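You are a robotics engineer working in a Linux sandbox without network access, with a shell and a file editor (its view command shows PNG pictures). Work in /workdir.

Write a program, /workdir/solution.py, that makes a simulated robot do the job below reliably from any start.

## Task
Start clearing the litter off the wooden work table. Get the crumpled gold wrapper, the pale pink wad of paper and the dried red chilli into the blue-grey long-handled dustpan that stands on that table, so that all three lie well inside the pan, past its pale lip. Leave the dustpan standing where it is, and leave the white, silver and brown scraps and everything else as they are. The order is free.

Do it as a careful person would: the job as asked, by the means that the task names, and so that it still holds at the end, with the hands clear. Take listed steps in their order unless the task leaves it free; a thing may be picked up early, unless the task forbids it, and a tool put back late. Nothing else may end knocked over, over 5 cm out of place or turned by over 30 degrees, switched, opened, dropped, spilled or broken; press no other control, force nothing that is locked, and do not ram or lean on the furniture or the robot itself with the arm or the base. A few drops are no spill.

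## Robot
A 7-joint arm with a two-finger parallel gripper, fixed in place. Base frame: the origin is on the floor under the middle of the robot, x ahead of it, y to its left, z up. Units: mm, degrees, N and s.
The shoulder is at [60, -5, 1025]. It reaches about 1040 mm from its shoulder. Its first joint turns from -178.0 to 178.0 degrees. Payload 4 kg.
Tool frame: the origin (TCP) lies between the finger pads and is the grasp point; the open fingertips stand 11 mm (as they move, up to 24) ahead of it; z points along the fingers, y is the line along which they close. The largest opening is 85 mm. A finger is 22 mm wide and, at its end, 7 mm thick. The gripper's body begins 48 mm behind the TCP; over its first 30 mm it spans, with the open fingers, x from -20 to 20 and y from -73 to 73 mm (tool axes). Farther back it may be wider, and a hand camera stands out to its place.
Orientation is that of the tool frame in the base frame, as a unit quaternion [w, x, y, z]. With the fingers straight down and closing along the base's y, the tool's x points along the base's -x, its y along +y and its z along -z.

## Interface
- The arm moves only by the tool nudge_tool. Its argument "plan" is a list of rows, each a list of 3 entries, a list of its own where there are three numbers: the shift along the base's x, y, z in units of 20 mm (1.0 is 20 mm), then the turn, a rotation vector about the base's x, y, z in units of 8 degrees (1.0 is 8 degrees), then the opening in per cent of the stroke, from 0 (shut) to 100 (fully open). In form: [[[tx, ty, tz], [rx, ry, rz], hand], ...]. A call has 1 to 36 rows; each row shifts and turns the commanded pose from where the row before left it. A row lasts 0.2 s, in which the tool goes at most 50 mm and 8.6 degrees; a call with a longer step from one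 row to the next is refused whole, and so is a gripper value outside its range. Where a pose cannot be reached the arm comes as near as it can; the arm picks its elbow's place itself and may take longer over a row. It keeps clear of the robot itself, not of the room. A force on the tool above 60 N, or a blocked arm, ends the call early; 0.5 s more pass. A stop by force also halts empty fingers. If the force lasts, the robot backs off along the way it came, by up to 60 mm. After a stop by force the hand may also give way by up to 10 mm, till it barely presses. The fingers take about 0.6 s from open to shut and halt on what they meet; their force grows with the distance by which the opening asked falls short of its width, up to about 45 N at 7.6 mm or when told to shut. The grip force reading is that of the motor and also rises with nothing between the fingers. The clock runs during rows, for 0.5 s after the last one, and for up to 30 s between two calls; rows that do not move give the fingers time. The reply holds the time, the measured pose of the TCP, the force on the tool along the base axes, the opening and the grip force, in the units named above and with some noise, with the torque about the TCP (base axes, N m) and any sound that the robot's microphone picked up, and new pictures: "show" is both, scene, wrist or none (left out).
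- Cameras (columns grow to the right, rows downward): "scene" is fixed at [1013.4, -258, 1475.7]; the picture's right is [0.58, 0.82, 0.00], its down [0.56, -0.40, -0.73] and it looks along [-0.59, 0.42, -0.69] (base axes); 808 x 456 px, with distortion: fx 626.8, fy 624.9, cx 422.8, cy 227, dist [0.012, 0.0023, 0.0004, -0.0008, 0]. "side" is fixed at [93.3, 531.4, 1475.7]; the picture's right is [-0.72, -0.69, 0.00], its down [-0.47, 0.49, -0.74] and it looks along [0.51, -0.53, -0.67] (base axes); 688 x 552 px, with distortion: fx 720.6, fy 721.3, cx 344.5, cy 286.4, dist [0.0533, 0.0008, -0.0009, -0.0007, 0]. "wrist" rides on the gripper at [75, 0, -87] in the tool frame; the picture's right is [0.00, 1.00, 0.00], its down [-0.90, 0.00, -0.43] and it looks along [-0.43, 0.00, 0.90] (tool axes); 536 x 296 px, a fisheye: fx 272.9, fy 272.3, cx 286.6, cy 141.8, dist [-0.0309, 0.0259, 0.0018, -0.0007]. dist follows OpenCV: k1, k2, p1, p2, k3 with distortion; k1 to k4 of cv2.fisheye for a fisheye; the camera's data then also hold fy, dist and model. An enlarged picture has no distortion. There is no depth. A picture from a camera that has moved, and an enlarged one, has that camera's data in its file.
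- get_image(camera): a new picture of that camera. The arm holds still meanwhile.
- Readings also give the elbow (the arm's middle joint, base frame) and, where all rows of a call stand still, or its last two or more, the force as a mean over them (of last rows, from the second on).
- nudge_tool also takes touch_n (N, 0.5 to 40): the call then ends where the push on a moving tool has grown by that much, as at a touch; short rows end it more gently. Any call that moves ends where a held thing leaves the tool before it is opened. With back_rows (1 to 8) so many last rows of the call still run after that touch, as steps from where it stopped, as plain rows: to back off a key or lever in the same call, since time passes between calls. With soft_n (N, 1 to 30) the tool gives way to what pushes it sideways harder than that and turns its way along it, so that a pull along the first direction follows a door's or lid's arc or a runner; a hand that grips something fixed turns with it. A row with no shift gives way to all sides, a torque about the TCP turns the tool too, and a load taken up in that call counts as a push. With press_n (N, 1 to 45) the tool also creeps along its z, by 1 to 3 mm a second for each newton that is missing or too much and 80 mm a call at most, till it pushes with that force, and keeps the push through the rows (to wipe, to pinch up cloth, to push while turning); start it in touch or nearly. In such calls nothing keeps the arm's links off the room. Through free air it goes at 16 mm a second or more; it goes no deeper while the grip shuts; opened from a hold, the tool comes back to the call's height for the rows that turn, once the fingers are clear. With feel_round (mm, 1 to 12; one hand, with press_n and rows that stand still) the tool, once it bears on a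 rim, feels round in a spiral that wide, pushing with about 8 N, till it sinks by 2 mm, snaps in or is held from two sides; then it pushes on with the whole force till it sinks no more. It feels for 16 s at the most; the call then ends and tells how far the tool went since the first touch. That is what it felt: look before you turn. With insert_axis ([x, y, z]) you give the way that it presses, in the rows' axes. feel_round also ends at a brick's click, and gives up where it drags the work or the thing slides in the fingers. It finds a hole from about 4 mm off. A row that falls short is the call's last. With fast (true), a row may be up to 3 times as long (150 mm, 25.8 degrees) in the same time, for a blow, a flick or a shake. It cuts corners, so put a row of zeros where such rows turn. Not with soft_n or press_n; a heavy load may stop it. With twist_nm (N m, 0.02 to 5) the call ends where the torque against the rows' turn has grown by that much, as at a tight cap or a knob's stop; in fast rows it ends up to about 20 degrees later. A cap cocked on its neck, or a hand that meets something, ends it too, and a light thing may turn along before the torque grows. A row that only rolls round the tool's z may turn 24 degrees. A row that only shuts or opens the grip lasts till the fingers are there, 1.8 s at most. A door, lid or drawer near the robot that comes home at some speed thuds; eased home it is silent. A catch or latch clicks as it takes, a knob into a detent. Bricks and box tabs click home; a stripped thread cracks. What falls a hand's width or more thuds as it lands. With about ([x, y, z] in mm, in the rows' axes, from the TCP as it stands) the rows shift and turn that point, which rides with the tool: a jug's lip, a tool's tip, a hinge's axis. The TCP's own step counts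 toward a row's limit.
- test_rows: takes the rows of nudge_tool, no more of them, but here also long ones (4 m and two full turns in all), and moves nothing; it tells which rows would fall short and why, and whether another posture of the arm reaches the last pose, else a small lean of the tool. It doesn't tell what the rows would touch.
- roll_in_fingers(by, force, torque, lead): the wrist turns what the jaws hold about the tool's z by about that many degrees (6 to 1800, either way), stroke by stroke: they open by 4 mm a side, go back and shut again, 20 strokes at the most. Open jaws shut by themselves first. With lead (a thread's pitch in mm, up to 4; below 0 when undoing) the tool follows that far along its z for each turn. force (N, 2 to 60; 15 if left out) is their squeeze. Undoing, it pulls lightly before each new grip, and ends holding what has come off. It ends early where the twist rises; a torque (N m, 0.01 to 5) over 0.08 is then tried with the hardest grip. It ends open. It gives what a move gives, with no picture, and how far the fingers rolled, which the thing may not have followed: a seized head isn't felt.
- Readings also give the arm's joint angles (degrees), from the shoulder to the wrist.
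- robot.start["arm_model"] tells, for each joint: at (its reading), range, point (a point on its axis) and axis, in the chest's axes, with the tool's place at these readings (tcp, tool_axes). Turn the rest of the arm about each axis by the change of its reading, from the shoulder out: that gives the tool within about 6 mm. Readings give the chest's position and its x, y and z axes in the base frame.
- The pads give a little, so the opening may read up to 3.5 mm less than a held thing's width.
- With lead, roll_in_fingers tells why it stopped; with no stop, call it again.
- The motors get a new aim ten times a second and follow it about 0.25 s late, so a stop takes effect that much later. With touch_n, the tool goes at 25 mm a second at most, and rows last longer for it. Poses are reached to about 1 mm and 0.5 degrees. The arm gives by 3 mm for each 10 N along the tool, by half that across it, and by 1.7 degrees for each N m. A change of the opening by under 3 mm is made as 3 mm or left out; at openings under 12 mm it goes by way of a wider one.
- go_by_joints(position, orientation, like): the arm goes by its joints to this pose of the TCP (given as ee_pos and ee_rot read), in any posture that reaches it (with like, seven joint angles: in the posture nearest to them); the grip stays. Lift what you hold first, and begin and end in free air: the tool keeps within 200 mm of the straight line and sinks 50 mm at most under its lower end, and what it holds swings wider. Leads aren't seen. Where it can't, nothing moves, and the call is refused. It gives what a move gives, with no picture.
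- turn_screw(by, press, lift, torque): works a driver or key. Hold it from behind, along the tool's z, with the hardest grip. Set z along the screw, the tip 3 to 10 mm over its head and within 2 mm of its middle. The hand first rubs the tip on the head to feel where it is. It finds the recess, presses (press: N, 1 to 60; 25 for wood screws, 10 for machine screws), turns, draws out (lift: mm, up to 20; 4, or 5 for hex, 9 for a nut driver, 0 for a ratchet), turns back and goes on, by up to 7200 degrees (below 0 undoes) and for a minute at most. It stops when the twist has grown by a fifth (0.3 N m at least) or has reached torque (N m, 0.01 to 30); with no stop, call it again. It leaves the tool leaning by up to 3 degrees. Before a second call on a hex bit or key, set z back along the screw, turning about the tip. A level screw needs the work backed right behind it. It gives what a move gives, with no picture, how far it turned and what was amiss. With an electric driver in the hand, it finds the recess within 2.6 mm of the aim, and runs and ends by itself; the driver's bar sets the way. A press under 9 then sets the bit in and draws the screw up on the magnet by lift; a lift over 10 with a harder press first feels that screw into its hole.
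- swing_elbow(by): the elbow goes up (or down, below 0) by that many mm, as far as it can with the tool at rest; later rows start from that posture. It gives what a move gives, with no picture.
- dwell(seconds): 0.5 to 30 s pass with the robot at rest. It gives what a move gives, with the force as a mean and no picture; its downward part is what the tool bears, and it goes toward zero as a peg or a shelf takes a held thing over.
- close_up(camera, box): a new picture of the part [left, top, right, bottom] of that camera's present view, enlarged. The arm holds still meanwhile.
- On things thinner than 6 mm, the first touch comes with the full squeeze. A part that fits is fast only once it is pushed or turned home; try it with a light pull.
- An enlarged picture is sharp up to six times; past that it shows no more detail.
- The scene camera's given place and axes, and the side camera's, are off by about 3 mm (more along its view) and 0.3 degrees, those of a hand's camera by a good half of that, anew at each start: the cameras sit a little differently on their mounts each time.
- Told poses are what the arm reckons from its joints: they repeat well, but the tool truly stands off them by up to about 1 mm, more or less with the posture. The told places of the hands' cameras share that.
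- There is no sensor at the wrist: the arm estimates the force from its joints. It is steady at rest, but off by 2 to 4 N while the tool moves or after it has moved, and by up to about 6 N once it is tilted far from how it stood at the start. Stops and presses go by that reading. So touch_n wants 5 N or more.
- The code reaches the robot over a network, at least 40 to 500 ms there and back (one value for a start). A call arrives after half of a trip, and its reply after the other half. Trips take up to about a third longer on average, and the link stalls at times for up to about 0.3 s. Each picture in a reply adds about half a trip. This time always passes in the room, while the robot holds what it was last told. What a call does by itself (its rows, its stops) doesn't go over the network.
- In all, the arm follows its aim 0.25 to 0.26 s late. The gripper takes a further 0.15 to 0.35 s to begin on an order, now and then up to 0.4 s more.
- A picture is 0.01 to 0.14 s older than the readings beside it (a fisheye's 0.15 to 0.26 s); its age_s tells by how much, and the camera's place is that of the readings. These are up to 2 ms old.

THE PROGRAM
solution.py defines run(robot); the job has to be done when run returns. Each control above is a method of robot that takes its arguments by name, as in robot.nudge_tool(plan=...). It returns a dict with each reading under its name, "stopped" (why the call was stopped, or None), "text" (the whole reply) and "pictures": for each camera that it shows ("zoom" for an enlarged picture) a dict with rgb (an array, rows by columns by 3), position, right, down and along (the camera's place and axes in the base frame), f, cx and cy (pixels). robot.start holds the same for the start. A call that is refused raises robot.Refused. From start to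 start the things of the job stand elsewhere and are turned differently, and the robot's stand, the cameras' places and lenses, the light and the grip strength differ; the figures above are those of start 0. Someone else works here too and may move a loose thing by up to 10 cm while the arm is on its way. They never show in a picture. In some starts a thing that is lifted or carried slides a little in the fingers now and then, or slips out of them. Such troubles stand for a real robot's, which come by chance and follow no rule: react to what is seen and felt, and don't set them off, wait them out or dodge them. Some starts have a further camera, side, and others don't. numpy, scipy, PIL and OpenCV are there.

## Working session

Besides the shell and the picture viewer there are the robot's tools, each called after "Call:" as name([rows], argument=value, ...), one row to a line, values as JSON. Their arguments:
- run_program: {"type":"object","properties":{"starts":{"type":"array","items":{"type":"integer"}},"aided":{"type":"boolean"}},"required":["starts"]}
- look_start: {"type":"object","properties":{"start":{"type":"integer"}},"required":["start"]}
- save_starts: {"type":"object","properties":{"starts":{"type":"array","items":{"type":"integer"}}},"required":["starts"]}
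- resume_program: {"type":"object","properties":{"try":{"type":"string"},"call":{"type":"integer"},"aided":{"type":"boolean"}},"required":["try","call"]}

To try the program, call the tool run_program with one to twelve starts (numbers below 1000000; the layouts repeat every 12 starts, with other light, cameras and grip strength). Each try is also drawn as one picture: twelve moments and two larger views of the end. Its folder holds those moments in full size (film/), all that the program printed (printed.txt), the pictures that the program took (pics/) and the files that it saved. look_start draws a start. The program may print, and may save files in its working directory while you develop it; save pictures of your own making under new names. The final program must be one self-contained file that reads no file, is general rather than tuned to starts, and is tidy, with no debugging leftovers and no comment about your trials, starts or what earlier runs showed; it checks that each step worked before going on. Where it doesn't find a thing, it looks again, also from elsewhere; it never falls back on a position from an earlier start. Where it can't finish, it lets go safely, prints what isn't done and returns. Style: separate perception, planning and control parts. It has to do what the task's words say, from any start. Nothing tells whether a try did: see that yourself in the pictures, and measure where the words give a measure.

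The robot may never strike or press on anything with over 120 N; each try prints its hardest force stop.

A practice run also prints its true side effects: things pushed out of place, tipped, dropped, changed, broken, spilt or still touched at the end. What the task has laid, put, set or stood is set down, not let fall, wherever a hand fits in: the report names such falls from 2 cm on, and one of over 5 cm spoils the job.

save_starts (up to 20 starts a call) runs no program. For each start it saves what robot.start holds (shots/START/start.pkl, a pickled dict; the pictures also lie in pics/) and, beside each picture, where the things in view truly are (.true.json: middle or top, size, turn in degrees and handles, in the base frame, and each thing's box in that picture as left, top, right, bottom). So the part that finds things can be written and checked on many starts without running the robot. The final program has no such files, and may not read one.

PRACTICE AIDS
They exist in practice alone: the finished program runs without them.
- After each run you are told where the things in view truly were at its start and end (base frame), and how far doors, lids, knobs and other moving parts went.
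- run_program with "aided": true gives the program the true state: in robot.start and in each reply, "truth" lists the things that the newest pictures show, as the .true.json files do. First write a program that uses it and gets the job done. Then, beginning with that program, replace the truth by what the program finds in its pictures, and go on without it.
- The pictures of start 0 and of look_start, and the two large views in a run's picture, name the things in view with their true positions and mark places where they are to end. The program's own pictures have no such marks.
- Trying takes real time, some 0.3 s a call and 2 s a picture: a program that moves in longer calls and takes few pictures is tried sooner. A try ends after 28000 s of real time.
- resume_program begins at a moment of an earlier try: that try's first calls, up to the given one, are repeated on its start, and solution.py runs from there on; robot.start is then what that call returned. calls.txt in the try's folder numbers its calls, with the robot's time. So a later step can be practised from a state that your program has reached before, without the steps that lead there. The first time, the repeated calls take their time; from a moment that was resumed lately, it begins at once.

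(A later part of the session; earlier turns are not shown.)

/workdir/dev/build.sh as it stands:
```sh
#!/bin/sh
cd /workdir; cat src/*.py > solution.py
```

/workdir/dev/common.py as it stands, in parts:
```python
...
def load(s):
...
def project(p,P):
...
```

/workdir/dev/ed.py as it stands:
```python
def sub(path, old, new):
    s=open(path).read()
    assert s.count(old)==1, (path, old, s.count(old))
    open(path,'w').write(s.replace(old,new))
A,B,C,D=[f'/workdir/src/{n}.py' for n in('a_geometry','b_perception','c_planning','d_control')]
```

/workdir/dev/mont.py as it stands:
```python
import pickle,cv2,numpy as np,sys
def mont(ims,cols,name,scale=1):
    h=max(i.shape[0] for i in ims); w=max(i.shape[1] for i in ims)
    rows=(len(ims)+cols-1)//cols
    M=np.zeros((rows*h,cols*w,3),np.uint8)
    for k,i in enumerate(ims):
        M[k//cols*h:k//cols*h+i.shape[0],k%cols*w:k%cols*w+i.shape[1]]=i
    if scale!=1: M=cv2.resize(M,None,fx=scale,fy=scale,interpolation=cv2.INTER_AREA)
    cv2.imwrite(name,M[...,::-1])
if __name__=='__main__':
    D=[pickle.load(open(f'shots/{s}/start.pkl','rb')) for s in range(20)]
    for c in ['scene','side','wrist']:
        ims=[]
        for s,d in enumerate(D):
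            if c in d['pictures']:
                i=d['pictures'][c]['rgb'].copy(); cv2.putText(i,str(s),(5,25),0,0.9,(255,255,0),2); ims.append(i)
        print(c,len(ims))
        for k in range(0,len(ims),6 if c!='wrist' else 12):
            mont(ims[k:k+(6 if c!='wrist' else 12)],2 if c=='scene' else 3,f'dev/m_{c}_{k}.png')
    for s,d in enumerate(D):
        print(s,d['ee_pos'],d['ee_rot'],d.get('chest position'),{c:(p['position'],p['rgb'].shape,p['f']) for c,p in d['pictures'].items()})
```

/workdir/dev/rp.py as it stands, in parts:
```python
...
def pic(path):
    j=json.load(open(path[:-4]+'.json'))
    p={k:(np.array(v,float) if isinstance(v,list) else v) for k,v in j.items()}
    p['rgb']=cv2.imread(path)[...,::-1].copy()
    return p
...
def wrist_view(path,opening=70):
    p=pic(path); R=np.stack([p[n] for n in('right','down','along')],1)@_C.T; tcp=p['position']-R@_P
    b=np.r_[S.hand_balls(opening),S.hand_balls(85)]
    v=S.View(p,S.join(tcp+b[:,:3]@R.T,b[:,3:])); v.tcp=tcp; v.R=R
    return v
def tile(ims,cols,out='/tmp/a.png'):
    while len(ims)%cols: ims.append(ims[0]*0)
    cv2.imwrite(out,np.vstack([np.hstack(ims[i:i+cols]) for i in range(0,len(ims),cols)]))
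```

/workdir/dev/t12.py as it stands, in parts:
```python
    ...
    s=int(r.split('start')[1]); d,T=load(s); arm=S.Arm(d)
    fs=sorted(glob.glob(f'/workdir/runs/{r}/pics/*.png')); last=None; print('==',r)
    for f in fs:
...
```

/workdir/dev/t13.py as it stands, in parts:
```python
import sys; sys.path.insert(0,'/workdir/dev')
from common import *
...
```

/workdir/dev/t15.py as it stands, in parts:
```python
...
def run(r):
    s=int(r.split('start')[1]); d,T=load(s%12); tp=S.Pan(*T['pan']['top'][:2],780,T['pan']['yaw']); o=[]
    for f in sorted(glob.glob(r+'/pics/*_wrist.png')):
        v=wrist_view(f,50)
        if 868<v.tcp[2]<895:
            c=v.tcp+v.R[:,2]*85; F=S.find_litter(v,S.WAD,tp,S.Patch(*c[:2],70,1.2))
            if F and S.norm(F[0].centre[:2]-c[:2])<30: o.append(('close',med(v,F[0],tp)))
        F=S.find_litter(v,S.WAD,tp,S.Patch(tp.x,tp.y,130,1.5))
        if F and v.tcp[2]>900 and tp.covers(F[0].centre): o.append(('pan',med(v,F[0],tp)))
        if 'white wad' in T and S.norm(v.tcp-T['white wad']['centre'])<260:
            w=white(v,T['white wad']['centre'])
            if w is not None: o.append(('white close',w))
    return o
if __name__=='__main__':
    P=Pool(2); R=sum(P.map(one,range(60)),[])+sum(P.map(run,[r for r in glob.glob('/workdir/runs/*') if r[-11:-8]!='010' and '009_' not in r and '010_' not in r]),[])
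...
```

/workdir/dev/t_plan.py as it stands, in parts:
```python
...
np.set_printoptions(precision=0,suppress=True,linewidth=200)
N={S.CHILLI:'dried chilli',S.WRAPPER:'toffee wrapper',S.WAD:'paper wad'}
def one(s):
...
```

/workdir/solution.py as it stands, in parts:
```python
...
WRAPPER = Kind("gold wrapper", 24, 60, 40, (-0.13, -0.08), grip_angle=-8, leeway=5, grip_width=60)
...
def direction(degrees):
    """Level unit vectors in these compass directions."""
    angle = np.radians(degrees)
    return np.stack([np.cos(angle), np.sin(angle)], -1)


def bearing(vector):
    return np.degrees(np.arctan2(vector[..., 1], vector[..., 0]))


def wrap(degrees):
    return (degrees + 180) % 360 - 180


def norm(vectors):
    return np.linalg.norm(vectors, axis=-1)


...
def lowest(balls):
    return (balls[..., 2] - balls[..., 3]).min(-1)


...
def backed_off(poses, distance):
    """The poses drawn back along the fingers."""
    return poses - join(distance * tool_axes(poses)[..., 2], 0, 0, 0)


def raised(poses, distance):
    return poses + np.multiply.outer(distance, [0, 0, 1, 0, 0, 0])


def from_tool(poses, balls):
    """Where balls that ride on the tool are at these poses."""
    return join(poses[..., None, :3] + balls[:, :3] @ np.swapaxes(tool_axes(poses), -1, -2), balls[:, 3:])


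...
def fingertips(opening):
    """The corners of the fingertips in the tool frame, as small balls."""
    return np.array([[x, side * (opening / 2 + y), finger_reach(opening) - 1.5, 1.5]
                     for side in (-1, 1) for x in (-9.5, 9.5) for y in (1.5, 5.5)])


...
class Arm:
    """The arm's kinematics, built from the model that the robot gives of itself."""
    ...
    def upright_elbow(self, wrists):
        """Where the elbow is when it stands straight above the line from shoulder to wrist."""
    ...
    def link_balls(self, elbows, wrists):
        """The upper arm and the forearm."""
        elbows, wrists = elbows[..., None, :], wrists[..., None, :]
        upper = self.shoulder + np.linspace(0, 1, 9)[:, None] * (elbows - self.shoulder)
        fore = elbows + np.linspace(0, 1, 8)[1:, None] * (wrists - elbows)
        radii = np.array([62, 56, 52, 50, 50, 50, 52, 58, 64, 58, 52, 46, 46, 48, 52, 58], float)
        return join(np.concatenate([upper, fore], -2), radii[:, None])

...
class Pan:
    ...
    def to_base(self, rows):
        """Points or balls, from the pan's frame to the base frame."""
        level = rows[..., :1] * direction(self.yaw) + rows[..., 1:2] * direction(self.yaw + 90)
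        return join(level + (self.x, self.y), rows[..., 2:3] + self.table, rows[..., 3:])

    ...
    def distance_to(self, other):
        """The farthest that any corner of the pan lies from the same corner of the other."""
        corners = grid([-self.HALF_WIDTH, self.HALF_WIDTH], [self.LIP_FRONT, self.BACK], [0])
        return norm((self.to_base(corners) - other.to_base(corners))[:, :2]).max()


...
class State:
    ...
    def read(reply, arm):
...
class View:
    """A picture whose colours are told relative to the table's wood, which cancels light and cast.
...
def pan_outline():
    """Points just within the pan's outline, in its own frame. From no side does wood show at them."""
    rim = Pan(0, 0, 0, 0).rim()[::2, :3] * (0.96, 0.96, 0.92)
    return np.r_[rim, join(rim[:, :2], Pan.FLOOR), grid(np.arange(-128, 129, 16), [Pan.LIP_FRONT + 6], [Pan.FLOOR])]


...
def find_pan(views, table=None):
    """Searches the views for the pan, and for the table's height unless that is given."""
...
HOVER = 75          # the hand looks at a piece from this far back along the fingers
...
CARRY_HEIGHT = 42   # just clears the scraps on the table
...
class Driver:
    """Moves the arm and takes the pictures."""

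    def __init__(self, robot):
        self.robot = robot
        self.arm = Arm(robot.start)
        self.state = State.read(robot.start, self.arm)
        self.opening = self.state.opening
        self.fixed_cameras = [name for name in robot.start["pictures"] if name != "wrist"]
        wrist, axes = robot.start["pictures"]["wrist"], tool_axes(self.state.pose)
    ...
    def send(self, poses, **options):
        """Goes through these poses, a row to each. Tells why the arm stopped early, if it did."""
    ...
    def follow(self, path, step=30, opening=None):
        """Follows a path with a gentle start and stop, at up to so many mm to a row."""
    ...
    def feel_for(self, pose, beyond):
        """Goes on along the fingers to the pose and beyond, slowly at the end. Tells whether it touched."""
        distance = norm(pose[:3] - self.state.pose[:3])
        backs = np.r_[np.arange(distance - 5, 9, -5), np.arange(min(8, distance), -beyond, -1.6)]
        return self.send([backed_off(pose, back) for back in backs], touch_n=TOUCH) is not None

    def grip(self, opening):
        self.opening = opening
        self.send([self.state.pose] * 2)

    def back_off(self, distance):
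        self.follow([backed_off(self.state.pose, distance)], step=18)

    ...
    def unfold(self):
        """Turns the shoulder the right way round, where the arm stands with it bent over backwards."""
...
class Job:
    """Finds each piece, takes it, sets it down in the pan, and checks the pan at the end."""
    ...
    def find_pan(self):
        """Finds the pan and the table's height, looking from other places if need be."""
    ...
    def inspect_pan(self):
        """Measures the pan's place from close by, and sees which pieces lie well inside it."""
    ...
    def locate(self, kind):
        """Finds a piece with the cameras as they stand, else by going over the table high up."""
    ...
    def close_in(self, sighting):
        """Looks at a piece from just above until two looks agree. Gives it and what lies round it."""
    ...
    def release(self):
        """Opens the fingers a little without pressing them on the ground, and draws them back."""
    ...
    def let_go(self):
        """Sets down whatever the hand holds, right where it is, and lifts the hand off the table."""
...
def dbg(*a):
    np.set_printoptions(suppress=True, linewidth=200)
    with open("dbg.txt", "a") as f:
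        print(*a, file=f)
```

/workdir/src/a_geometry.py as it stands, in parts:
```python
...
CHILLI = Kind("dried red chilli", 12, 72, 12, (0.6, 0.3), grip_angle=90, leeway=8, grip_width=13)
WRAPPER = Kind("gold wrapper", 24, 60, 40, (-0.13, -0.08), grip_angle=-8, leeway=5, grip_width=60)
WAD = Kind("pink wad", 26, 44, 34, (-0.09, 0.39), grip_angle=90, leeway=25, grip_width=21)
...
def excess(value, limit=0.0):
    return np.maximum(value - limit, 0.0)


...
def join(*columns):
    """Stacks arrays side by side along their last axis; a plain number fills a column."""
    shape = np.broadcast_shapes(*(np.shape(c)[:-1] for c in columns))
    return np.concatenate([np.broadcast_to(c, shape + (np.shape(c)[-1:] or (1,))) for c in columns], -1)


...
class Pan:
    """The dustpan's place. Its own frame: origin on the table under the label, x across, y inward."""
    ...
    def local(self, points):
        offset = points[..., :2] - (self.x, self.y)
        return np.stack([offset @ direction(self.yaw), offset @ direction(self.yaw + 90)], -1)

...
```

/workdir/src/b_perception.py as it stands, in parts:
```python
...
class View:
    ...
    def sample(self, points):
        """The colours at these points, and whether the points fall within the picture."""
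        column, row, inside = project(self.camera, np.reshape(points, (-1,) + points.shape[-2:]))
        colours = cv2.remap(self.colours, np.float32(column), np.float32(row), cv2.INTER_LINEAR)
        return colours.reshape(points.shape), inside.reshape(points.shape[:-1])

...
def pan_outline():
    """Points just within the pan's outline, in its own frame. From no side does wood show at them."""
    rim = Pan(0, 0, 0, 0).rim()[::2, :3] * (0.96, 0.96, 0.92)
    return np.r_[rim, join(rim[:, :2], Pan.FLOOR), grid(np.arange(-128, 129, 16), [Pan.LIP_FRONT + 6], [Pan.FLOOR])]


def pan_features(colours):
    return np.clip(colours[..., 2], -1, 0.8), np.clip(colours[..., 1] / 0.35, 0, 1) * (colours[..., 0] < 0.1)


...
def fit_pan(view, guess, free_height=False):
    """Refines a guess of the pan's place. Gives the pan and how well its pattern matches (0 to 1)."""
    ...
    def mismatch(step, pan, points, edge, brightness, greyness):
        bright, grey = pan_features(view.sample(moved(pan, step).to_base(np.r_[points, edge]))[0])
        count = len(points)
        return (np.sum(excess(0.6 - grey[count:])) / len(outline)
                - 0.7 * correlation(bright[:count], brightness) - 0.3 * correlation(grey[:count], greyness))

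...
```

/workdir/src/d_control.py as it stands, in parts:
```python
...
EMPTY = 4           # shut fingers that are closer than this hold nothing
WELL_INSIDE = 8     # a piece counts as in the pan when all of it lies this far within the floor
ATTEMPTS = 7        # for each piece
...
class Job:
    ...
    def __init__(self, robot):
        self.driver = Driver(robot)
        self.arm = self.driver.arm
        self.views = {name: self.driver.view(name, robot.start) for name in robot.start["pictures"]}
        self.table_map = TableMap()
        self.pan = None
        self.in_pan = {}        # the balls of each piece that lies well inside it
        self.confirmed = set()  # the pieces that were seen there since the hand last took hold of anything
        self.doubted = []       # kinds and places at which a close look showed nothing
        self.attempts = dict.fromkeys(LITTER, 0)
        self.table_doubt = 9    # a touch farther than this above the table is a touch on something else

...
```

```bash
cd /workdir; cat dev/mkexp.sh; cat /tmp/cfg.py; cat > dev/exp3.py <<'E'

def run(robot):
    np.set_printoptions(precision=1, suppress=True, linewidth=200)
    job = Job(robot); d = job.driver
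    job.find_pan(); d.unfold(); job.inspect_pan(); job.pan = replace(job.pan, table=780.3)
    last = {}
    orig = robot.nudge_tool
    class R:
        def __getattr__(self, n): return getattr(robot, n)
        def nudge_tool(self, **k):
            r = orig(**k); last['r'] = r; return r
    d.robot = R()
    def truth():
        for cam in ("wrist", "scene", "side"):
            if cam in robot.start["pictures"]:
                ts = [t for t in robot.get_image(camera=cam).get("truth", []) if t["name"] == "toffee wrapper" and "centre" in t]
                if ts: return ts[0]
    s = job.locate(WRAPPER); s, nb = job.close_in(s)
    home = job.pan.to_base(np.array([*HOME, 0.]))
    for n, (ang, across, tip, ask, pitch) in enumerate(TRIALS):
        try:
            t0 = truth()
            if t0 is None or t0['centre'][2] < 770: dbg("EXP gone"); return
            c = np.array(t0['centre'][:2], float); yaw = t0['yaw']
            facing = bearing(c - job.arm.shoulder[:2])
            h = min((facing + wrap(yaw + ang + 90 + k - facing) for k in (0, 180)), key=lambda x: abs(x - facing))
            c = c + across * direction(yaw + ang + 90)
            lean = pitch * direction(yaw + ang + 90)
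            pose = np.r_[c, 780.3 + 10, h, lean]
            pose = backed_off(pose, 18.4 - 10)
            pose = backed_off(pose, -(lowest(from_tool(pose, fingertips(85))) - 780.3))
            d.follow([raised(d.state.pose, max(0, 860 - d.state.pose[2])), backed_off(pose, HOVER)], opening=85)
            d.feel_for(pose, 22)
            felt = lowest(from_tool(d.state.pose, fingertips(d.state.opening)))
            d.back_off(felt - lowest(from_tool(d.state.pose, fingertips(60))) + tip)
            z0 = d.state.pose[2]
            d.grip(ask)
            w1, z1 = d.state.opening, d.state.pose[2]
            msg = f"EXP a{ang} x{across} tip{tip} ask{ask} p{pitch} tilt{t0['tilt']} z{t0['centre'][2]:.0f} felt{felt-780:.0f}| w{w1:.0f} dz{z1-z0:.1f} gf{last['r']['gripper_force']:.0f} "
            try:
                d.follow([raised(d.state.pose, CARRY_HEIGHT)], step=12); msg += f"lift{d.state.opening:.0f} "
                top = np.r_[home[:2], d.state.pose[2], facing + 0 * d.state.pose[3], d.state.pose[4:]]
                top[3] = d.state.pose[3] + np.clip(facing - d.state.pose[3], -30, 30)
                lean_tool = direction([d.state.pose[3], d.state.pose[3] + 90]) @ d.state.pose[4:]
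                top[4:] = lean_tool @ direction([top[3], top[3] + 90])
                d.follow([top + (50, 30, 0, 30, 0, 0), top], step=20)
                d.send([d.state.pose] * 25)
                t = truth()
                msg += f"carry{d.state.opening:.0f} tilt{t['tilt']} low{d.state.pose[2]-t['centre'][2]:.0f}"
                d.feel_for(np.r_[top[:2], z0, top[3:]], 6)
                job.release()
            except Setback as e:
                job.let_go(); t = truth()
                msg += f"LOST {str(e)[37:62]} flew{norm(np.subtract(t['centre'], t0['centre'])) if t else -1:.0f}"
            dbg(msg)
        except Setback as e:
            dbg("EXP setback", e); job.let_go()
E
cat > /tmp/cfg3.py <<'E'
HOME=(-60,-300)
TRIALS=[(a,x,0.8,0,0) for x in (0,4,-4,8,-8) for a in (10,0,20,-10,30)]
E
cat src/*.py /tmp/cfg3.py dev/exp3.py > solution.py; python3 -c "import solution"
```

```text
#!/bin/sh
cd /workdir; cat src/*.py /tmp/cfg.py $1 | sed 's/^\( *\)print("DBG.*/\1pass/' > solution.py; python3 -c "import solution"

EXTRA = -10


def HOME(job, s):
    return job.pan.to_base(np.array([130., -260, 0]))


def EXP(job):
    k = int(job.pan.y > 360) + 2 * int(job.pan.x > 655)
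    print("variant", k)
    turns = [90, 0, 45, 135, 90, 0, 70, 110, 20, 160]
    short = [None, 0][k % 2]
    return WAD, [(0, t, 1, short, 0) for t in (turns if k < 2 else turns[::-1])]
```

Call:
run_program(starts=[23,35], aided=true)

```text
start 23: the program ran to its end; ended at 311 s after 136 calls; force stops 0; side effects: scrap is still touched; picture: runs/014_start23/film.png
truly, at the start (base frame, mm): paper wad middle [819.0, 109.0, 793.0], turned 126.0 degrees; blue dustpan top [636.0, 325.0, 783.0], turned -45.0 degrees; toffee wrapper middle [319.0, 291.0, 791.0], turned 19.0 degrees; dried chilli middle [316.0, 159.0, 786.0], turned 93.0 degrees; paper wad middle [368.0, 495.0, 796.0], turned 10.0 degrees; grey bin lid button middle [538.0, 616.0, 1079.0], slid to -0.0 (shut 0.0, open 4.0); foil shred middle [495.0, 453.0, 783.0], turned -68.0 degrees; blue dustpan middle [669.0, 358.0, 1223.0], turned -45.0 degrees
truly, at the end (base frame, mm): paper wad middle [819.0, 109.0, 793.0], turned 126.0 degrees; blue dustpan top [636.0, 325.0, 783.0], turned -45.0 degrees; toffee wrapper middle [73.0, 202.0, 751.0], turned 70.0 degrees; dried chilli middle [316.0, 159.0, 786.0], turned 93.0 degrees; paper wad middle [368.0, 495.0, 796.0], turned 10.0 degrees; blue dustpan middle [669.0, 358.0, 1223.0], turned -45.0 degrees; seed husk middle [799.0, 191.0, 783.0], turned 73.0 degrees; paper scrap middle [788.0, 53.0, 781.0], its own corners [[814.0, 44.0, 780.0], [802.0, 66.0, 783.0], [768.0, 80.0, 786.0], [776.0, 26.0, 780.0]], 100% lying open
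truly, parts that move: grey bin lid button slides from 0 (shut) to 4 (open) mm: -0 at the start, -0 to -0 on the way, -0 at the end; grey bin lid turns from 0 (shut) to 92 (open) degrees: 0.8 at the start, 0.8 to 0.8 on the way, 0.8 at the end

start 35: the program ran to its end; ended at 751 s after 324 calls; force stops 0; side effects: none; picture: runs/014_start35/film.png
truly, at the start (base frame, mm): paper wad middle [819.0, 109.0, 793.0], turned 126.0 degrees; blue dustpan top [636.0, 325.0, 783.0], turned -45.0 degrees; toffee wrapper middle [319.0, 291.0, 791.0], turned 19.0 degrees; dried chilli middle [316.0, 159.0, 786.0], turned 92.0 degrees; paper scrap middle [788.0, 53.0, 781.0], its own corners [[814.0, 44.0, 780.0], [802.0, 66.0, 783.0], [768.0, 80.0, 786.0], [776.0, 26.0, 780.0]], 100% lying open; left work table drawer middle [505.0, 211.0, 662.0], slid to 0.0 (shut 0.0, open 330.0); seed husk middle [799.0, 191.0, 783.0], turned 73.0 degrees; seed husk middle [891.0, -71.0, 783.0], turned -21.0 degrees
truly, at the end (base frame, mm): paper wad middle [819.0, 109.0, 793.0], turned 126.0 degrees; blue dustpan top [636.0, 325.0, 783.0], turned -45.0 degrees; toffee wrapper middle [393.0, 153.0, 791.0], turned -88.0 degrees; dried chilli middle [308.0, 132.0, 786.0], turned 68.0 degrees; foil shred middle [495.0, 453.0, 783.0], turned -68.0 degrees; paper wad middle [368.0, 495.0, 796.0], turned 10.0 degrees; blue dustpan middle [669.0, 358.0, 1223.0], turned -45.0 degrees; seed husk middle [799.0, 191.0, 783.0], turned 73.0 degrees; paper scrap middle [788.0, 53.0, 781.0], its own corners [[814.0, 44.0, 780.0], [802.0, 66.0, 783.0], [768.0, 80.0, 786.0], [776.0, 26.0, 780.0]], 100% lying open
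truly, parts that move: left work table drawer slides from 0 (shut) to 330 (open) mm: 0 at the start, 0 to 0 on the way, 0 at the end; grey bin lid button slides from 0 (shut) to 4 (open) mm: -0 at the start, -0 to -0 on the way, -0 at the end; bristles turns from -50 (shut) to 50 (open) degrees: -0.9 at the start, -0.9 to -0.9 on the way, -0.9 at the end; bristles turns from -50 (shut) to 50 (open) degrees: 0 at the start, 0 to 0 on the way, 0 at the end; bristles turns from -50 (shut) to 50 (open) degrees: -0.9 at the start, -0.9 to -0.9 on the way, -0.9 at the end; bristles turns from -50 (shut) to 50 (open) degrees: 0 at the start, 0 to 0 on the way, 0 at the end
```

```bash
cd /workdir; for s in 23 35; do echo == $s; grep EXP runs/014_start$s/dbg.txt | sed 's/EXP //;s/tip0.8 ask0 p0 //'| cut -c1-120; done
```

```text
== 23
a10 x0 tilt5 z791 felt0| w60 dz0.1 gf32 lift60 carry60 tilt10 low7
a0 x0 tilt5 z791 felt0| w59 dz0.8 gf33 lift59 carry59 tilt6 low8
a20 x0 tilt5 z791 felt0| w59 dz0.5 gf33 lift59 carry59 tilt13 low6
a-10 x0 tilt5 z791 felt0| w57 dz2.4 gf32 lift54 carry54 tilt22 low6
a30 x0 tilt5 z791 felt0| w60 dz0.7 gf33 lift60 carry60 tilt9 low7
a10 x4 tilt5 z791 felt0| w59 dz0.5 gf33 lift59 carry59 tilt18 low5
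a0 x4 tilt5 z791 felt0| w60 dz-0.1 gf33 lift60 carry60 tilt4 low8
a20 x4 tilt5 z791 felt0| w59 dz0.1 gf32 lift59 carry59 tilt10 low7
a-10 x4 tilt5 z791 felt0| w59 dz2.3 gf33 LOST row 4: the held thing lef flew209
a30 x4 tilt162 z785 felt0| w0 dz3.9 gf26 lift0 carry0 tilt5 low90
gone
== 35
a10 x0 tilt5 z791 felt1| w60 dz0.3 gf21 lift60 carry60 tilt12 low6
a0 x0 tilt5 z791 felt1| w61 dz1.6 gf20 lift56 carry56 tilt6 low17
a20 x0 tilt5 z791 felt0| w59 dz0.1 gf21 lift59 carry59 tilt11 low8
a-10 x0 tilt5 z791 felt1| w61 dz1.8 gf20 lift56 carry56 tilt13 low15
a30 x0 tilt5 z791 felt0| w60 dz0.3 gf21 lift60 carry60 tilt10 low7
a10 x4 tilt5 z791 felt1| w58 dz0.1 gf21 lift58 carry58 tilt13 low7
a0 x4 tilt5 z791 felt1| w60 dz0.1 gf20 lift60 carry60 tilt4 low6
a20 x4 tilt5 z791 felt0| w59 dz0.2 gf20 lift59 carry59 tilt9 low8
a-10 x4 tilt5 z791 felt1| w0 dz4.3 gf15 lift0 carry0 tilt5 low51
a30 x4 tilt5 z791 felt7| w42 dz5.4 gf20 LOST row 5: the held thing lef flew21
a10 x-4 tilt107 z799 felt7| w0 dz7.0 gf11 LOST row 4: the held thing lef flew33
a0 x-4 tilt107 z799 felt0| w59 dz0.1 gf21 lift58 carry58 tilt111 low1
a20 x-4 tilt107 z799 felt1| w0 dz4.1 gf17 lift0 carry0 tilt162 low57
a-10 x-4 tilt162 z785 felt1| w51 dz3.8 gf21 lift49 carry49 tilt138 low12
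a30 x-4 tilt162 z785 felt1| w40 dz2.9 gf21 lift40 carry40 tilt157 low13
a10 x8 tilt162 z785 felt1| w9 dz4.6 gf21 lift9 carry9 tilt66 low7
a0 x8 tilt5 z791 felt1| w58 dz1.1 gf21 lift58 carry58 tilt2 low8
a20 x8 tilt5 z791 felt1| w57 dz0.5 gf20 lift57 carry57 tilt16 low7
a-10 x8 tilt5 z791 felt1| w0 dz4.7 gf15 lift0 carry0 tilt5 low51
a30 x8 tilt5 z791 felt1| w61 dz-0.1 gf21 lift61 carry61 tilt10 low8
a10 x-8 tilt5 z791 felt1| w61 dz0.0 gf20 lift61 carry61 tilt9 low8
a0 x-8 tilt5 z791 felt1| w59 dz2.2 gf20 lift52 carry52 tilt23 low9
a20 x-8 tilt5 z791 felt1| w59 dz0.5 gf20 lift59 carry59 tilt10 low7
a-10 x-8 tilt5 z791 felt1| w60 dz3.3 gf21 lift57 carry57 tilt13 low13
a30 x-8 tilt5 z791 felt1| w60 dz-0.1 gf21 lift60 carry60 tilt13 low7
```

```bash
cd /workdir; sed -i 's/grip_angle=-8, leeway=5/grip_angle=4, leeway=4/' src/a_geometry.py; sh dev/build.sh; cat > dev/t17.py <<'E'
from rp import *
sys.path.insert(0,'/tmp'); import sol_old as O
from common import load
np.set_printoptions(precision=0,suppress=True,linewidth=200)
ims=[]
for r in sorted(glob.glob('/workdir/runs/01[2-9]*')+glob.glob('/workdir/runs/008*')):
    s=int(r.split('start')[1])
    if s>=60: continue
    d,T=load(s); f=sorted(glob.glob(r+'/pics/*_wrist.png'))[1]; v=wrist_view(f,85)
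    o=f'{s} z{v.tcp[2]:.0f} '
    for M in (O,S):
        tp=M.Pan(*T['pan']['top'][:2],780,T['pan']['yaw'])
        p,m=M.fit_pan(v,M.replace(tp,x=tp.x+4,table=775),True); o+=f'| {m:.2f} h{p.table-780:+.0f} {tp.local(np.array([p.x,p.y]))}'
        p,m=M.fit_pan(v,M.replace(tp,x=tp.x+4)); o+=f' fixed {tp.local(np.array([p.x,p.y]))} {S.wrap(p.yaw-tp.yaw):.1f}'
    print(o)
    pts=tp.to_base(S.pan_outline()); g=S.pan_features(v.sample(pts)[0])[1]; c,rr,ok=S.project(v.camera,pts)
    im=np.clip((v.camera['rgb'][...,::-1]/255.)**0.7*255,0,255).astype(np.uint8).copy()
    for a,b,gg,k in zip(c,rr,g,ok):
        if k: cv2.circle(im,(int(round(a)),int(round(b))),1,(0,255,0) if gg>0.6 else (0,0,255),-1)
    cv2.putText(im,str(s),(4,14),0,0.5,(0,255,255),1); ims.append(im[:250,70:470])
tile(ims[:16],4)
E
cd dev; python3 t17.py
```

```text
1 z1161 | 0.90 h+0 [1. 2.] fixed [1. 2.] -0.2| 0.88 h-1 [0. 2.] fixed [0. 2.] 0.5
11 z1157 | 0.93 h+4 [-0. -2.] fixed [-0. -1.] -0.2| 0.93 h+3 [ 0. -2.] fixed [ 0. -1.] -0.4
2 z1163 | 0.80 h-0 [ 1. -2.] fixed [ 0. -1.] -0.7| 0.77 h-10 [7. 0.] fixed [ 2. -1.] -0.6
7 z1156 | 0.84 h+1 [-2. -1.] fixed [-3. -1.] 0.0| 0.83 h-8 [-8. -2.] fixed [-7. -1.] 0.6
3 z1148 | 0.95 h+2 [-1. -3.] fixed [-1. -3.] -0.1| 0.95 h+3 [-1. -3.] fixed [-1. -3.] -0.1
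4 z1158 | 0.93 h-1 [-2. -4.] fixed [-2. -4.] 0.5| 0.93 h-2 [-1. -4.] fixed [-2. -4.] 0.5
5 z1142 | 0.78 h-2 [ 1. -1.] fixed [ 1. -1.] -0.2| 0.77 h-0 [ 1. -1.] fixed [ 1. -1.] -0.2
6 z1144 | 0.91 h+1 [-0.  0.] fixed [-0.  0.] 0.2| 0.91 h+0 [0. 0.] fixed [0. 0.] 0.2
10 z1139 | 0.96 h+5 [ 7. -1.] fixed [6. 1.] 0.1| 0.95 h+4 [ 6. -1.] fixed [6. 1.] 0.1
13 z1146 | 0.94 h+5 [ 4. -0.] fixed [3. 2.] -0.0| 0.93 h+3 [3. 0.] fixed [3. 2.] 0.3
14 z1141 | 0.80 h+2 [-1.  1.] fixed [-0.  1.] -0.6| 0.76 h-5 [3. 2.] fixed [2. 1.] -0.7
19 z1119 | 0.93 h+2 [ 1. -0.] fixed [ 1. -0.] 0.3| 0.90 h+0 [ 1. -0.] fixed [ 1. -0.] 0.1
8 z1148 | 0.71 h-1 [3. 2.] fixed [3. 2.] -0.4| 0.69 h-1 [5. 2.] fixed [4. 2.] -0.4
9 z1147 | 0.75 h-1 [-0. -1.] fixed [-0. -2.] -0.4| 0.74 h+4 [ 0. -2.] fixed [ 1. -2.] 0.0
23 z1147 | 0.93 h+7 [-3. -1.] fixed [-2.  1.] -0.3| 0.93 h+5 [-2. -0.] fixed [-1.  1.] 0.7
35 z1153 | 0.95 h+10 [ 2. -2.] fixed [0. 2.] -0.3| 0.93 h+8 [ 1. -1.] fixed [1. 2.] 0.1
```

View /tmp/a.png

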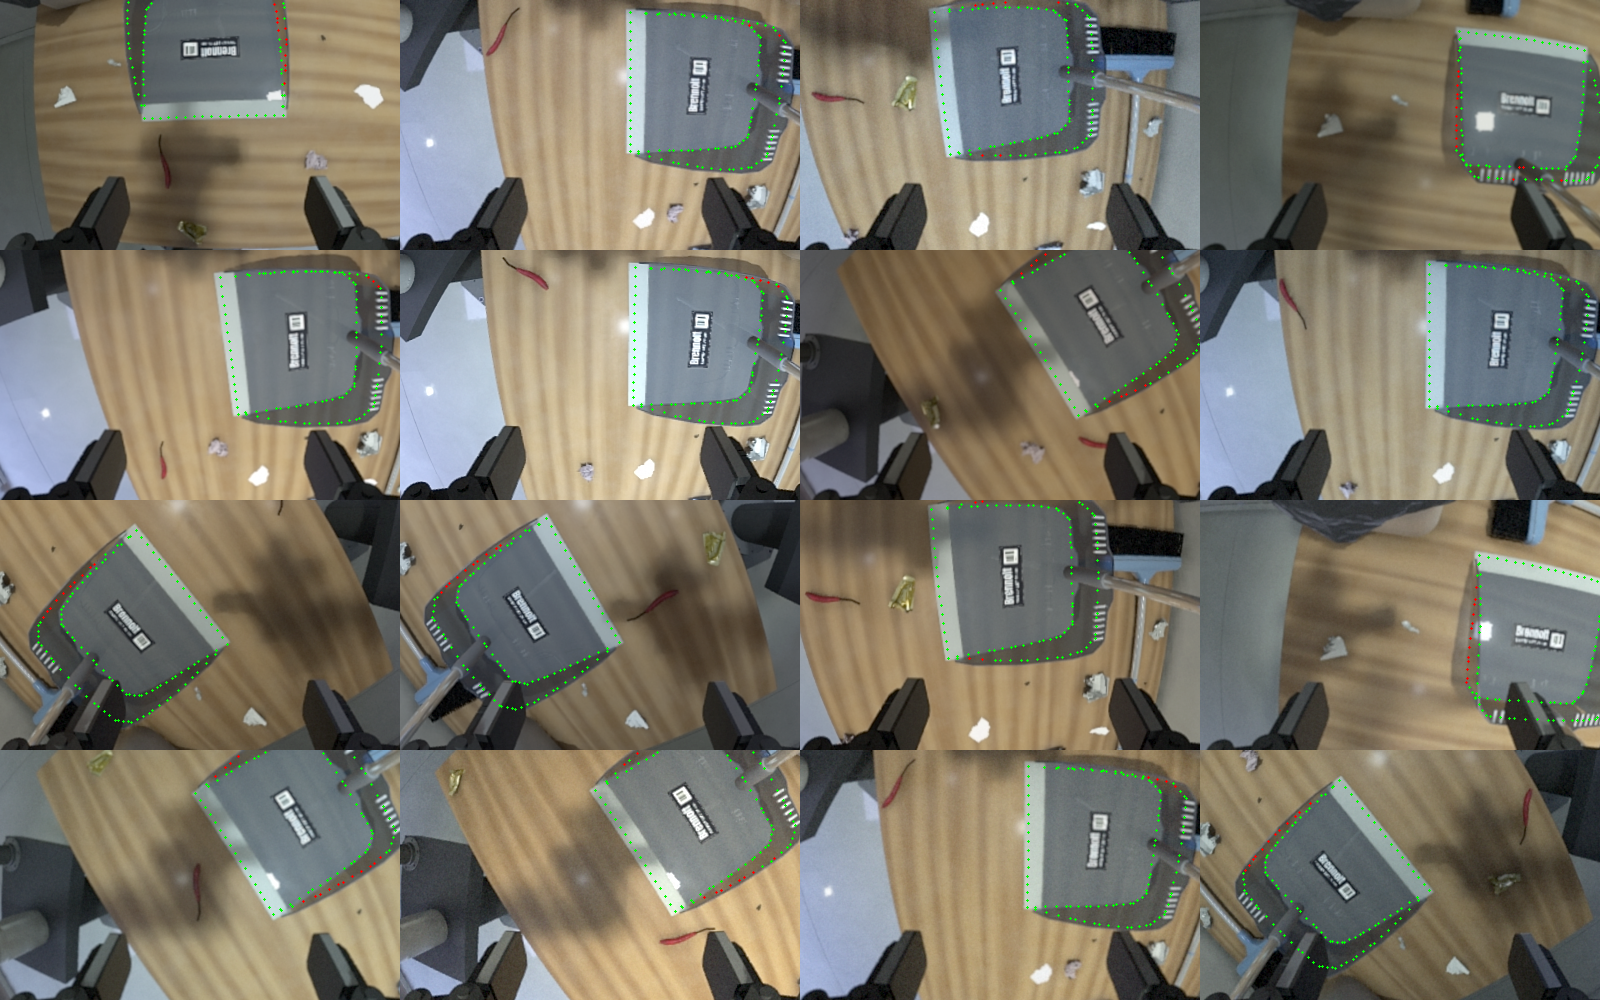

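```bash
cd /workdir; python3 - <<'E'
import sys; sys.path.insert(0,'/workdir/dev')
from ed import *
sub(B,"np.sum(excess(0.6 - grey[count:])) / len(outline)","2 * np.sum(excess(0.3 - grey[count:])) / len(outline)")
E
sh dev/build.sh; cd dev; python3 t17.py | cut -d'|' -f1,3; python3 t12.py 008_start11 008_start2 008_start7 013_start19 013_start8 012_start6 012_start5 | awk -F'|' '{split($3,a," "); d=substr(a[2],2); if (d>10 || $0 ~ /==/ || a[1]<0.66) print}'
```

```text
1 z1161 | 0.90 h+2 [1. 2.] fixed [1. 2.] 0.0
11 z1157 | 0.93 h+3 [-0. -2.] fixed [-0. -1.] -0.2
2 z1163 | 0.78 h-10 [5. 0.] fixed [ 2. -1.] -0.7
7 z1156 | 0.83 h-8 [-7. -2.] fixed [-5. -1.] 0.4
3 z1148 | 0.95 h+2 [-1. -3.] fixed [-1. -3.] -0.1
4 z1158 | 0.93 h-1 [-1. -4.] fixed [-2. -4.] 0.5
5 z1142 | 0.78 h-2 [ 1. -1.] fixed [ 0. -1.] -0.2
6 z1144 | 0.91 h+1 [-0.  0.] fixed [-0.  0.] 0.2
10 z1139 | 0.96 h+7 [ 7. -2.] fixed [6. 1.] 0.0
13 z1146 | 0.94 h+5 [ 3. -0.] fixed [3. 2.] 0.1
14 z1141 | 0.80 h-2 [1. 2.] fixed [1. 1.] -0.8
19 z1119 | 0.92 h+2 [ 2. -0.] fixed [ 1. -0.] -0.1
8 z1148 | 0.71 h-0 [3. 2.] fixed [3. 2.] -0.4
9 z1147 | 0.75 h-2 [-1. -1.] fixed [-0. -1.] -0.3
23 z1147 | 0.93 h+7 [-3. -1.] fixed [-0.  1.] 0.6
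35 z1153 | 0.94 h+9 [ 1. -2.] fixed [1. 2.] 0.1
== 008_start11
003_wrist hand[ -37. -147.] | 0.92 d4 [ 1. -1.]| 0.92 d3 [ 1. -1.]
004_scene hand[ -37. -147.] | 0.93 d9 [ 0. -7.]| 0.92 d9 [ 0. -7.]
019_scene hand[ -97. -354.] | 0.95 d8 [-0. -7.]| 0.95 d8 [-0. -7.]
023_scene hand[ -1. -50.] | 0.88 d9 [ 0. -7.]| 0.87 d8 [ 0. -7.]
/032_side hand[ -1. -49.] | 0.80 d50 [46.  1.]| 0.76 d12 [8. 2.]
048_scene hand[-196. -242.] | 0.94 d7 [-0. -7.]| 0.94 d7 [-0. -7.]
/053_side hand[36. -6.] | 0.79 d51 [48.  2.]| 0.74 d11 [8. 2.]
/057_side hand[86. -2.] | 0.66 d9 [6. 2.]| 0.66 d8 [6. 3.]
/064_side hand[86. -1.] | 0.66 d8 [6. 3.]| 0.66 d8 [7. 2.]
089_scene hand[276. -25.] | 0.79 d41 [-24. -11.]| 0.86 d30 [13. -9.]
097_scene hand[ 301. -237.] | 0.94 d31 [16. -9.]| 0.93 d32 [16. -9.]
/098_side hand[ 301. -237.] | 0.91 d31 [21. -0.]| 0.93 d32 [22. -0.]
128_scene hand[ 235. -362.] | 0.94 d31 [15. -9.]| 0.94 d32 [ 15. -10.]
/132_side hand[36. -8.] | 0.89 d35 [24. -0.]| 0.88 d35 [23. -0.]
145_wrist hand[ 60. -66.] | 0.76 d31 [20.  2.]| 0.68 d19 [6. 1.]
== 008_start2
003_wrist hand[   8. -104.] | 0.80 d4 [ 1. -1.]| 0.78 d5 [ 2. -2.]
004_scene hand[   8. -104.] | 0.81 d3 [-0.  1.]| 0.81 d3 [-0.  1.]
017_scene hand[ -15. -331.] | 0.95 d2 [-1. -0.]| 0.95 d2 [-1. -0.]
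021_scene hand[ -8. -29.] | 0.83 d36 [34. -0.]| 0.79 d6 [ 2. -1.]
064_scene hand[14. -5.] | 0.82 d44 [43. -0.]| 0.82 d4 [ 1. -0.]
104_scene hand[-17.   6.] | 0.87 d9 [ 7. -0.]| 0.87 d4 [ 1. -1.]
111_wrist hand[  32. -101.] | 0.61 d3 [ 1. -0.]| 0.61 d4 [ 2. -0.]
== 008_start7
003_wrist hand[176.  59.] | 0.81 d35 [-33.  -1.]| 0.84 d7 [-5. -1.]
004_scene hand[176.  59.] | 0.93 d5 [5. 2.]| 0.93 d5 [5. 2.]
018_scene hand[ 97. 378.] | 0.93 d6 [5. 2.]| 0.93 d6 [5. 2.]
023_scene hand[44. -6.] | 0.93 d4 [3. 2.]| 0.93 d4 [2. 2.]
044_scene hand[215. 335.] | 0.93 d5 [4. 2.]| 0.92 d5 [4. 2.]
048_scene hand[  2. -29.] | 0.91 d4 [3. 2.]| 0.92 d3 [2. 2.]
069_scene hand[-254.  206.] | 0.92 d5 [4. 2.]| 0.92 d5 [4. 2.]
074_scene hand[73. 13.] | 0.92 d5 [4. 2.]| 0.92 d5 [4. 2.]
081_wrist hand[173.  54.] | 0.85 d3 [-2. -1.]| 0.84 d5 [-5. -1.]
== 013_start19
004_scene hand[208.  18.] | 0.87 d7 [7. 1.]| 0.87 d7 [6. 1.]
/019_side hand[ 97. 382.] | 0.94 d6 [-4. -4.]| 0.93 d6 [-3. -4.]
033_scene hand[216. 337.] | 0.87 d7 [6. 1.]| 0.87 d6 [6. 1.]
038_scene hand[ 28. -18.] | 0.86 d6 [5. 1.]| 0.86 d6 [5. 1.]
/062_side hand[-255.  211.] | 0.94 d5 [-4. -4.]| 0.93 d6 [-4. -4.]
067_scene hand[ 80. -38.] | 0.82 d7 [6. 1.]| 0.84 d7 [7. 1.]
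086_scene hand[ 96. 379.] | 0.85 d7 [6. 1.]| 0.86 d7 [7. 1.]
091_scene hand[69.  4.] | 0.84 d6 [6. 1.]| 0.85 d8 [7. 1.]
099_scene hand[191.  45.] | 0.85 d7 [7. 1.]| 0.85 d7 [7. 1.]
100_scene hand[191.  45.] | 0.85 d8 [8. 1.]| 0.85 d7 [7. 1.]
101_wrist hand[191.  45.] | 0.87 d3 [-2. -0.]| 0.85 d9 [-7. -0.]
/102_side hand[191.  45.] | 0.93 d6 [-4. -4.]| 0.92 d6 [-4. -4.]
/116_side hand[ 85. -44.] | 0.92 d7 [-4. -4.]| 0.91 d9 [-3. -4.]
/129_side hand[ 83. -46.] | 0.90 d8 [-4. -4.]| 0.90 d9 [-4. -4.]
/144_side hand[ 86. -43.] | 0.90 d6 [-4. -4.]| 0.90 d6 [-4. -4.]
156_scene hand[   5. -124.] | 0.47 d6 [4. 0.]| 0.48 d6 [6. 1.]
160_scene hand[-38.  -8.] | 0.82 d4 [ 4. -0.]| 0.82 d4 [4. 0.]
166_wrist hand[169.  56.] | 0.83 d2 [-0. -1.]| 0.83 d4 [-1. -1.]
== 013_start8
003_wrist hand[  39. -143.] | 0.70 d4 [3. 2.]| 0.70 d4 [3. 2.]
004_scene hand[  39. -143.] | 0.74 d5 [-4.  1.]| 0.74 d5 [-4.  1.]
017_scene hand[   6. -207.] | 0.94 d4 [-4.  1.]| 0.94 d4 [-4.  1.]
058_scene hand[ 315. -299.] | 0.94 d4 [-4.  1.]| 0.94 d4 [-4.  0.]
/063_side hand[-31. -32.] | 0.86 d19 [17. -1.]| 0.84 d4 [ 1. -1.]
083_scene hand[-198. -227.] | 0.94 d4 [-4.  0.]| 0.94 d4 [-4.  1.]
093_wrist hand[ 48. -55.] | 0.62 d6 [ 0. -1.]| 0.61 d6 [ 1. -1.]
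== 012_start6
004_scene hand[ -42. -143.] | 0.92 d6 [5. 1.]| 0.92 d5 [5. 1.]
019_scene hand[ -91. -371.] | 0.96 d5 [5. 1.]| 0.96 d5 [4. 1.]
044_scene hand[-223. -344.] | 0.96 d5 [5. 1.]| 0.96 d6 [5. 1.]
/049_side hand[ 35. -35.] | 0.80 d87 [86.  1.]| 0.69 d11 [6. 1.]
070_scene hand[ 348. -307.] | 0.95 d5 [4. 1.]| 0.95 d4 [4. 1.]
074_scene hand[-47.   7.] | 0.95 d7 [5. 1.]| 0.94 d5 [5. 1.]
081_wrist hand[-43. -58.] | 0.00 d0 [0. 0.]| 0.63 d5 [1. 2.]
== 012_start5
003_wrist hand[  34. -151.] | 0.78 d1 [ 0. -1.]| 0.78 d2 [ 0. -1.]
004_scene hand[  34. -151.] | 0.82 d8 [-2. -6.]| 0.80 d8 [-2. -7.]
/020_side hand[ 193. -126.] | 0.86 d5 [ 4. -1.]| 0.85 d5 [ 4. -0.]
024_scene hand[ 16. -16.] | 0.76 d7 [ 1. -7.]| 0.77 d9 [-3. -8.]
045_scene hand[ -10. -352.] | 0.95 d7 [-2. -7.]| 0.94 d9 [-4. -7.]
/050_side hand[ 37. -38.] | 0.75 d4 [ 4. -1.]| 0.74 d8 [ 5. -1.]
073_scene hand[ 143. -228.] | 0.95 d8 [-2. -7.]| 0.95 d8 [-3. -7.]
076_scene hand[-58. -13.] | 0.92 d7 [-1. -7.]| 0.92 d9 [-4. -7.]
083_wrist hand[   1. -102.] | 0.65 d3 [ 0. -2.]| 0.65 d3 [ 1. -2.]
```

```bash
cd /workdir; cat > dev/t18.py <<'E'
from rp import *
from common import load
import types
from multiprocessing import Pool
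np.set_printoptions(precision=1,suppress=True,linewidth=200)
src=open('/workdir/solution.py').read()
def mod(inset,zs,w,thr):
    m=types.ModuleType('m'); sys.modules['m']=m
    s=src.replace('(0.96, 0.96, 0.92)',f'({inset},{inset},{zs})').replace('2 * np.sum(excess(0.3 - grey',f'{w} * np.sum(excess({thr} - grey')
    exec(s,m.__dict__); return m
P=[(0.96,0.92,2,0.3),(0.96,0.92,1,0.3),(0.94,0.85,2,0.3),(0.94,0.85,1,0.3),(0.92,0.85,2,0.3),(0.96,0.92,3,0.15),(0.94,0.85,3,0.15),(0.96,0.92,0.5,0.3)]
Ms=[mod(*p) for p in P]
def one(r):
    s=int(r.split('start')[1]); d,T=load(s); arm=S.Arm(d); out=[]; last=None; first=True
    for f in sorted(glob.glob(f'{r}/pics/*.png')):
        n=int(f.split('/')[-1][:3])
        if n==0 or (s==11 and n>54): continue
        if 'wrist' in f:
            w=wrist_view(f,40); last=n
            wr=w.tcp-w.R[:,2]*S.WRIST_BACK; balls=np.r_[w.robot_balls-(0,0,0,3),arm.link_balls(arm.upright_elbow(wr),wr)]
            if w.tcp[2]<930: continue
        elif last is None or n-last>2: continue
        v=S.View(pic(f),balls); e=[]
        for M in Ms:
            tp=M.Pan(*T['pan']['top'][:2],780,T['pan']['yaw'])
            p,m=M.fit_pan(v,M.replace(tp,x=tp.x+4)); h=M.fit_pan(v,M.replace(tp,x=tp.x+4,table=776),True)[0].table-780 if first else np.nan
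            e.append([p.distance_to(tp) if m>0 else np.nan,h])
        first=False
        out.append(('wrist' in f,e))
    return out
if __name__=='__main__':
    R=sum(Pool(2).map(one,glob.glob('/workdir/runs/01[23]*')+glob.glob('/workdir/runs/008*')),[])
    W=np.array([e for k,e in R if k]); F=np.array([e for k,e in R if not k])
    for i,p in enumerate(P): print(p,'wrist',np.nanpercentile(W[:,i,0],[50,90,100]),'h',np.nanpercentile(W[:,i,1],[0,50,100]),'fixed',np.nanpercentile(F[:,i,0],[50,90,99,100]))
E
cd dev; python3 t18.py
```

```text
(0.96, 0.92, 2, 0.3) wrist [ 4.2  7.2 11.3] h [-9.5  0.6  6.8] fixed [ 5.4 11.9 14.4 16. ]
(0.96, 0.92, 1, 0.3) wrist [ 4.2  6.5 11.1] h [-2.6 -0.4  6.8] fixed [ 5.7 11.6 14.7 15.3]
(0.94, 0.85, 2, 0.3) wrist [4.5 7.1 9.9] h [-6.3  0.6  8.3] fixed [ 5.9 11.7 17.8 26.5]
(0.94, 0.85, 1, 0.3) wrist [ 4.1  6.7 11.4] h [-4.2  0.7  8.1] fixed [ 5.7 11.3 17.8 80. ]
(0.92, 0.85, 2, 0.3) wrist [ 3.7  6.2 11. ] h [-3.1 -0.3  7.9] fixed [ 5.9 11.1 22.1 28.2]
(0.96, 0.92, 3, 0.15) wrist [ 4.2  6.3 34.8] h [-2.1 -0.2  6. ] fixed [ 5.6 11.3 15.8 29.6]
(0.94, 0.85, 3, 0.15) wrist [ 4.3  6.9 35.2] h [-3.6  0.7  6. ] fixed [ 5.8 11.3 18.5 45.8]
(0.96, 0.92, 0.5, 0.3) wrist [ 4.2  6.2 11.4] h [-1.9  0.6  6.4] fixed [ 5.7 11.4 39.8 79.7]
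```

```bash
cd /workdir; python3 - <<'E'
import sys; sys.path.insert(0,'/workdir/dev')
from ed import *
sub(B,"2 * np.sum(excess(0.3 - grey[count:])) / len(outline)","np.sum(excess(0.3 - grey[count:])) / len(outline)")
sub(D,"WELL_INSIDE = 8 ","WELL_INSIDE = 3 ")
sub(D,"self.table_doubt = 9    #","self.table_doubt = 14   #")
E
sh dev/build.sh; cat > dev/sum.py <<'E'
import sys,glob,re
for r in sorted(sum((glob.glob(f'/workdir/runs/{a}*') for a in sys.argv[1:]),[]),key=lambda r:(r.split('/')[-1][:3],int(r.split('start')[1]))):
    L=open(r+'/dbg.txt').read().splitlines(); o=[]; q=[]
    for l in L:
        if l.startswith('look'): k=l.split('[')[0].split()[-1][:4]; q.append(float(l.split(']')[1].split()[1])); sh=float(l.split('shift')[1].split()[0]); o+= [f'SHIFT{sh:.0f}'] if sh>30 else []
        elif l.startswith('felt'): z=float(l.split()[1]); o+=[f'felt{z-780:.0f}'] if abs(z-780.4)>1.5 else []
        elif l.startswith('grip'): o.append(f'{k}{float(l.split()[1]):.0f}')
        elif l.startswith('drop'): a=re.findall(r'\[(.*?)\]',l); o.append(f'>{float(l.split("]")[2].split()[0]):.0f}' + (f'(dz{float(a[1].split()[2]):.0f})' if abs(float(a[1].split()[2]))>3 else ''))
        elif l.startswith('SETBACK'): o.append('!!'+re.sub(r"the arm didn't get there: stopped in|the fingers|; the commanded.*one",'',l[8:])[:75])
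        elif l.startswith('track') and l.endswith('True'): o.append('PANMOVED')
        elif l.startswith('pan'): o.append('P'+l.split()[-1]+f'/{float(l.split("[")[1].split()[2])-780:.0f}')
        elif l.startswith('inpan'): o.append('i'+l.split()[-1]+('' if float(l.split()[-2])>0.6 else 'q'+l.split()[-2]))
    print(r.split('/')[-1],' '.join(o),f'minq{min(q,default=0)}')
E
python3 dev/sum.py 013
```

```text
013_start8 P0.7/-0 i-151 chil14 >14 wrap58 !!gold wrapper  row 4: the held thing left the tool [214. 409. 822. 134.   0. wad21 >21 wrap53 >51 P0.6/0 i35 i31 i39 minq0.95
013_start9 P0.74/4 chil14 >14 wrap58 >55(dz8) wad20 >20 P0.91/0 i28 i28 i39 minq0.67
013_start10 P0.95/4 chil14 >14 wrap60 >60 wad21 >21 P0.77/0 i39 i50q0.6 i58 minq0.93
013_start13 P0.93/4 chil14 >14 wrap59 >59 wad22 >22 P0.71/0 i29 i36 i23 minq0.95
013_start14 P0.76/-10 i-115 !!dried red chilli  didn't come down on the table beside it [430. 137. 802.   wrap60 >60 wad22 >22 chil14 >14 P0.9/0 i27 i28 i25 minq0.49
013_start19 P0.86/-10 PANMOVED !!dried red chilli  didn't come down on the table beside it [420.  86. 802.   wrap58 >52 wad20 >20 chil14 >14 P0.83/1 i16 i45 i7 felt14 !!pink wad  didn't come down on the table beside it [720. 400. 813. 159. -16. felt15 !!pink wad  didn't come down on the table beside it [721. 401. 813.  -9. -15. felt3 wad0 !!pink wad  shut on nothing [718. 404. 810. -27. -13.  -3.] felt3 wad16 >16 P0.81/3 i21 i44 i33q0.55 minq0.67
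```

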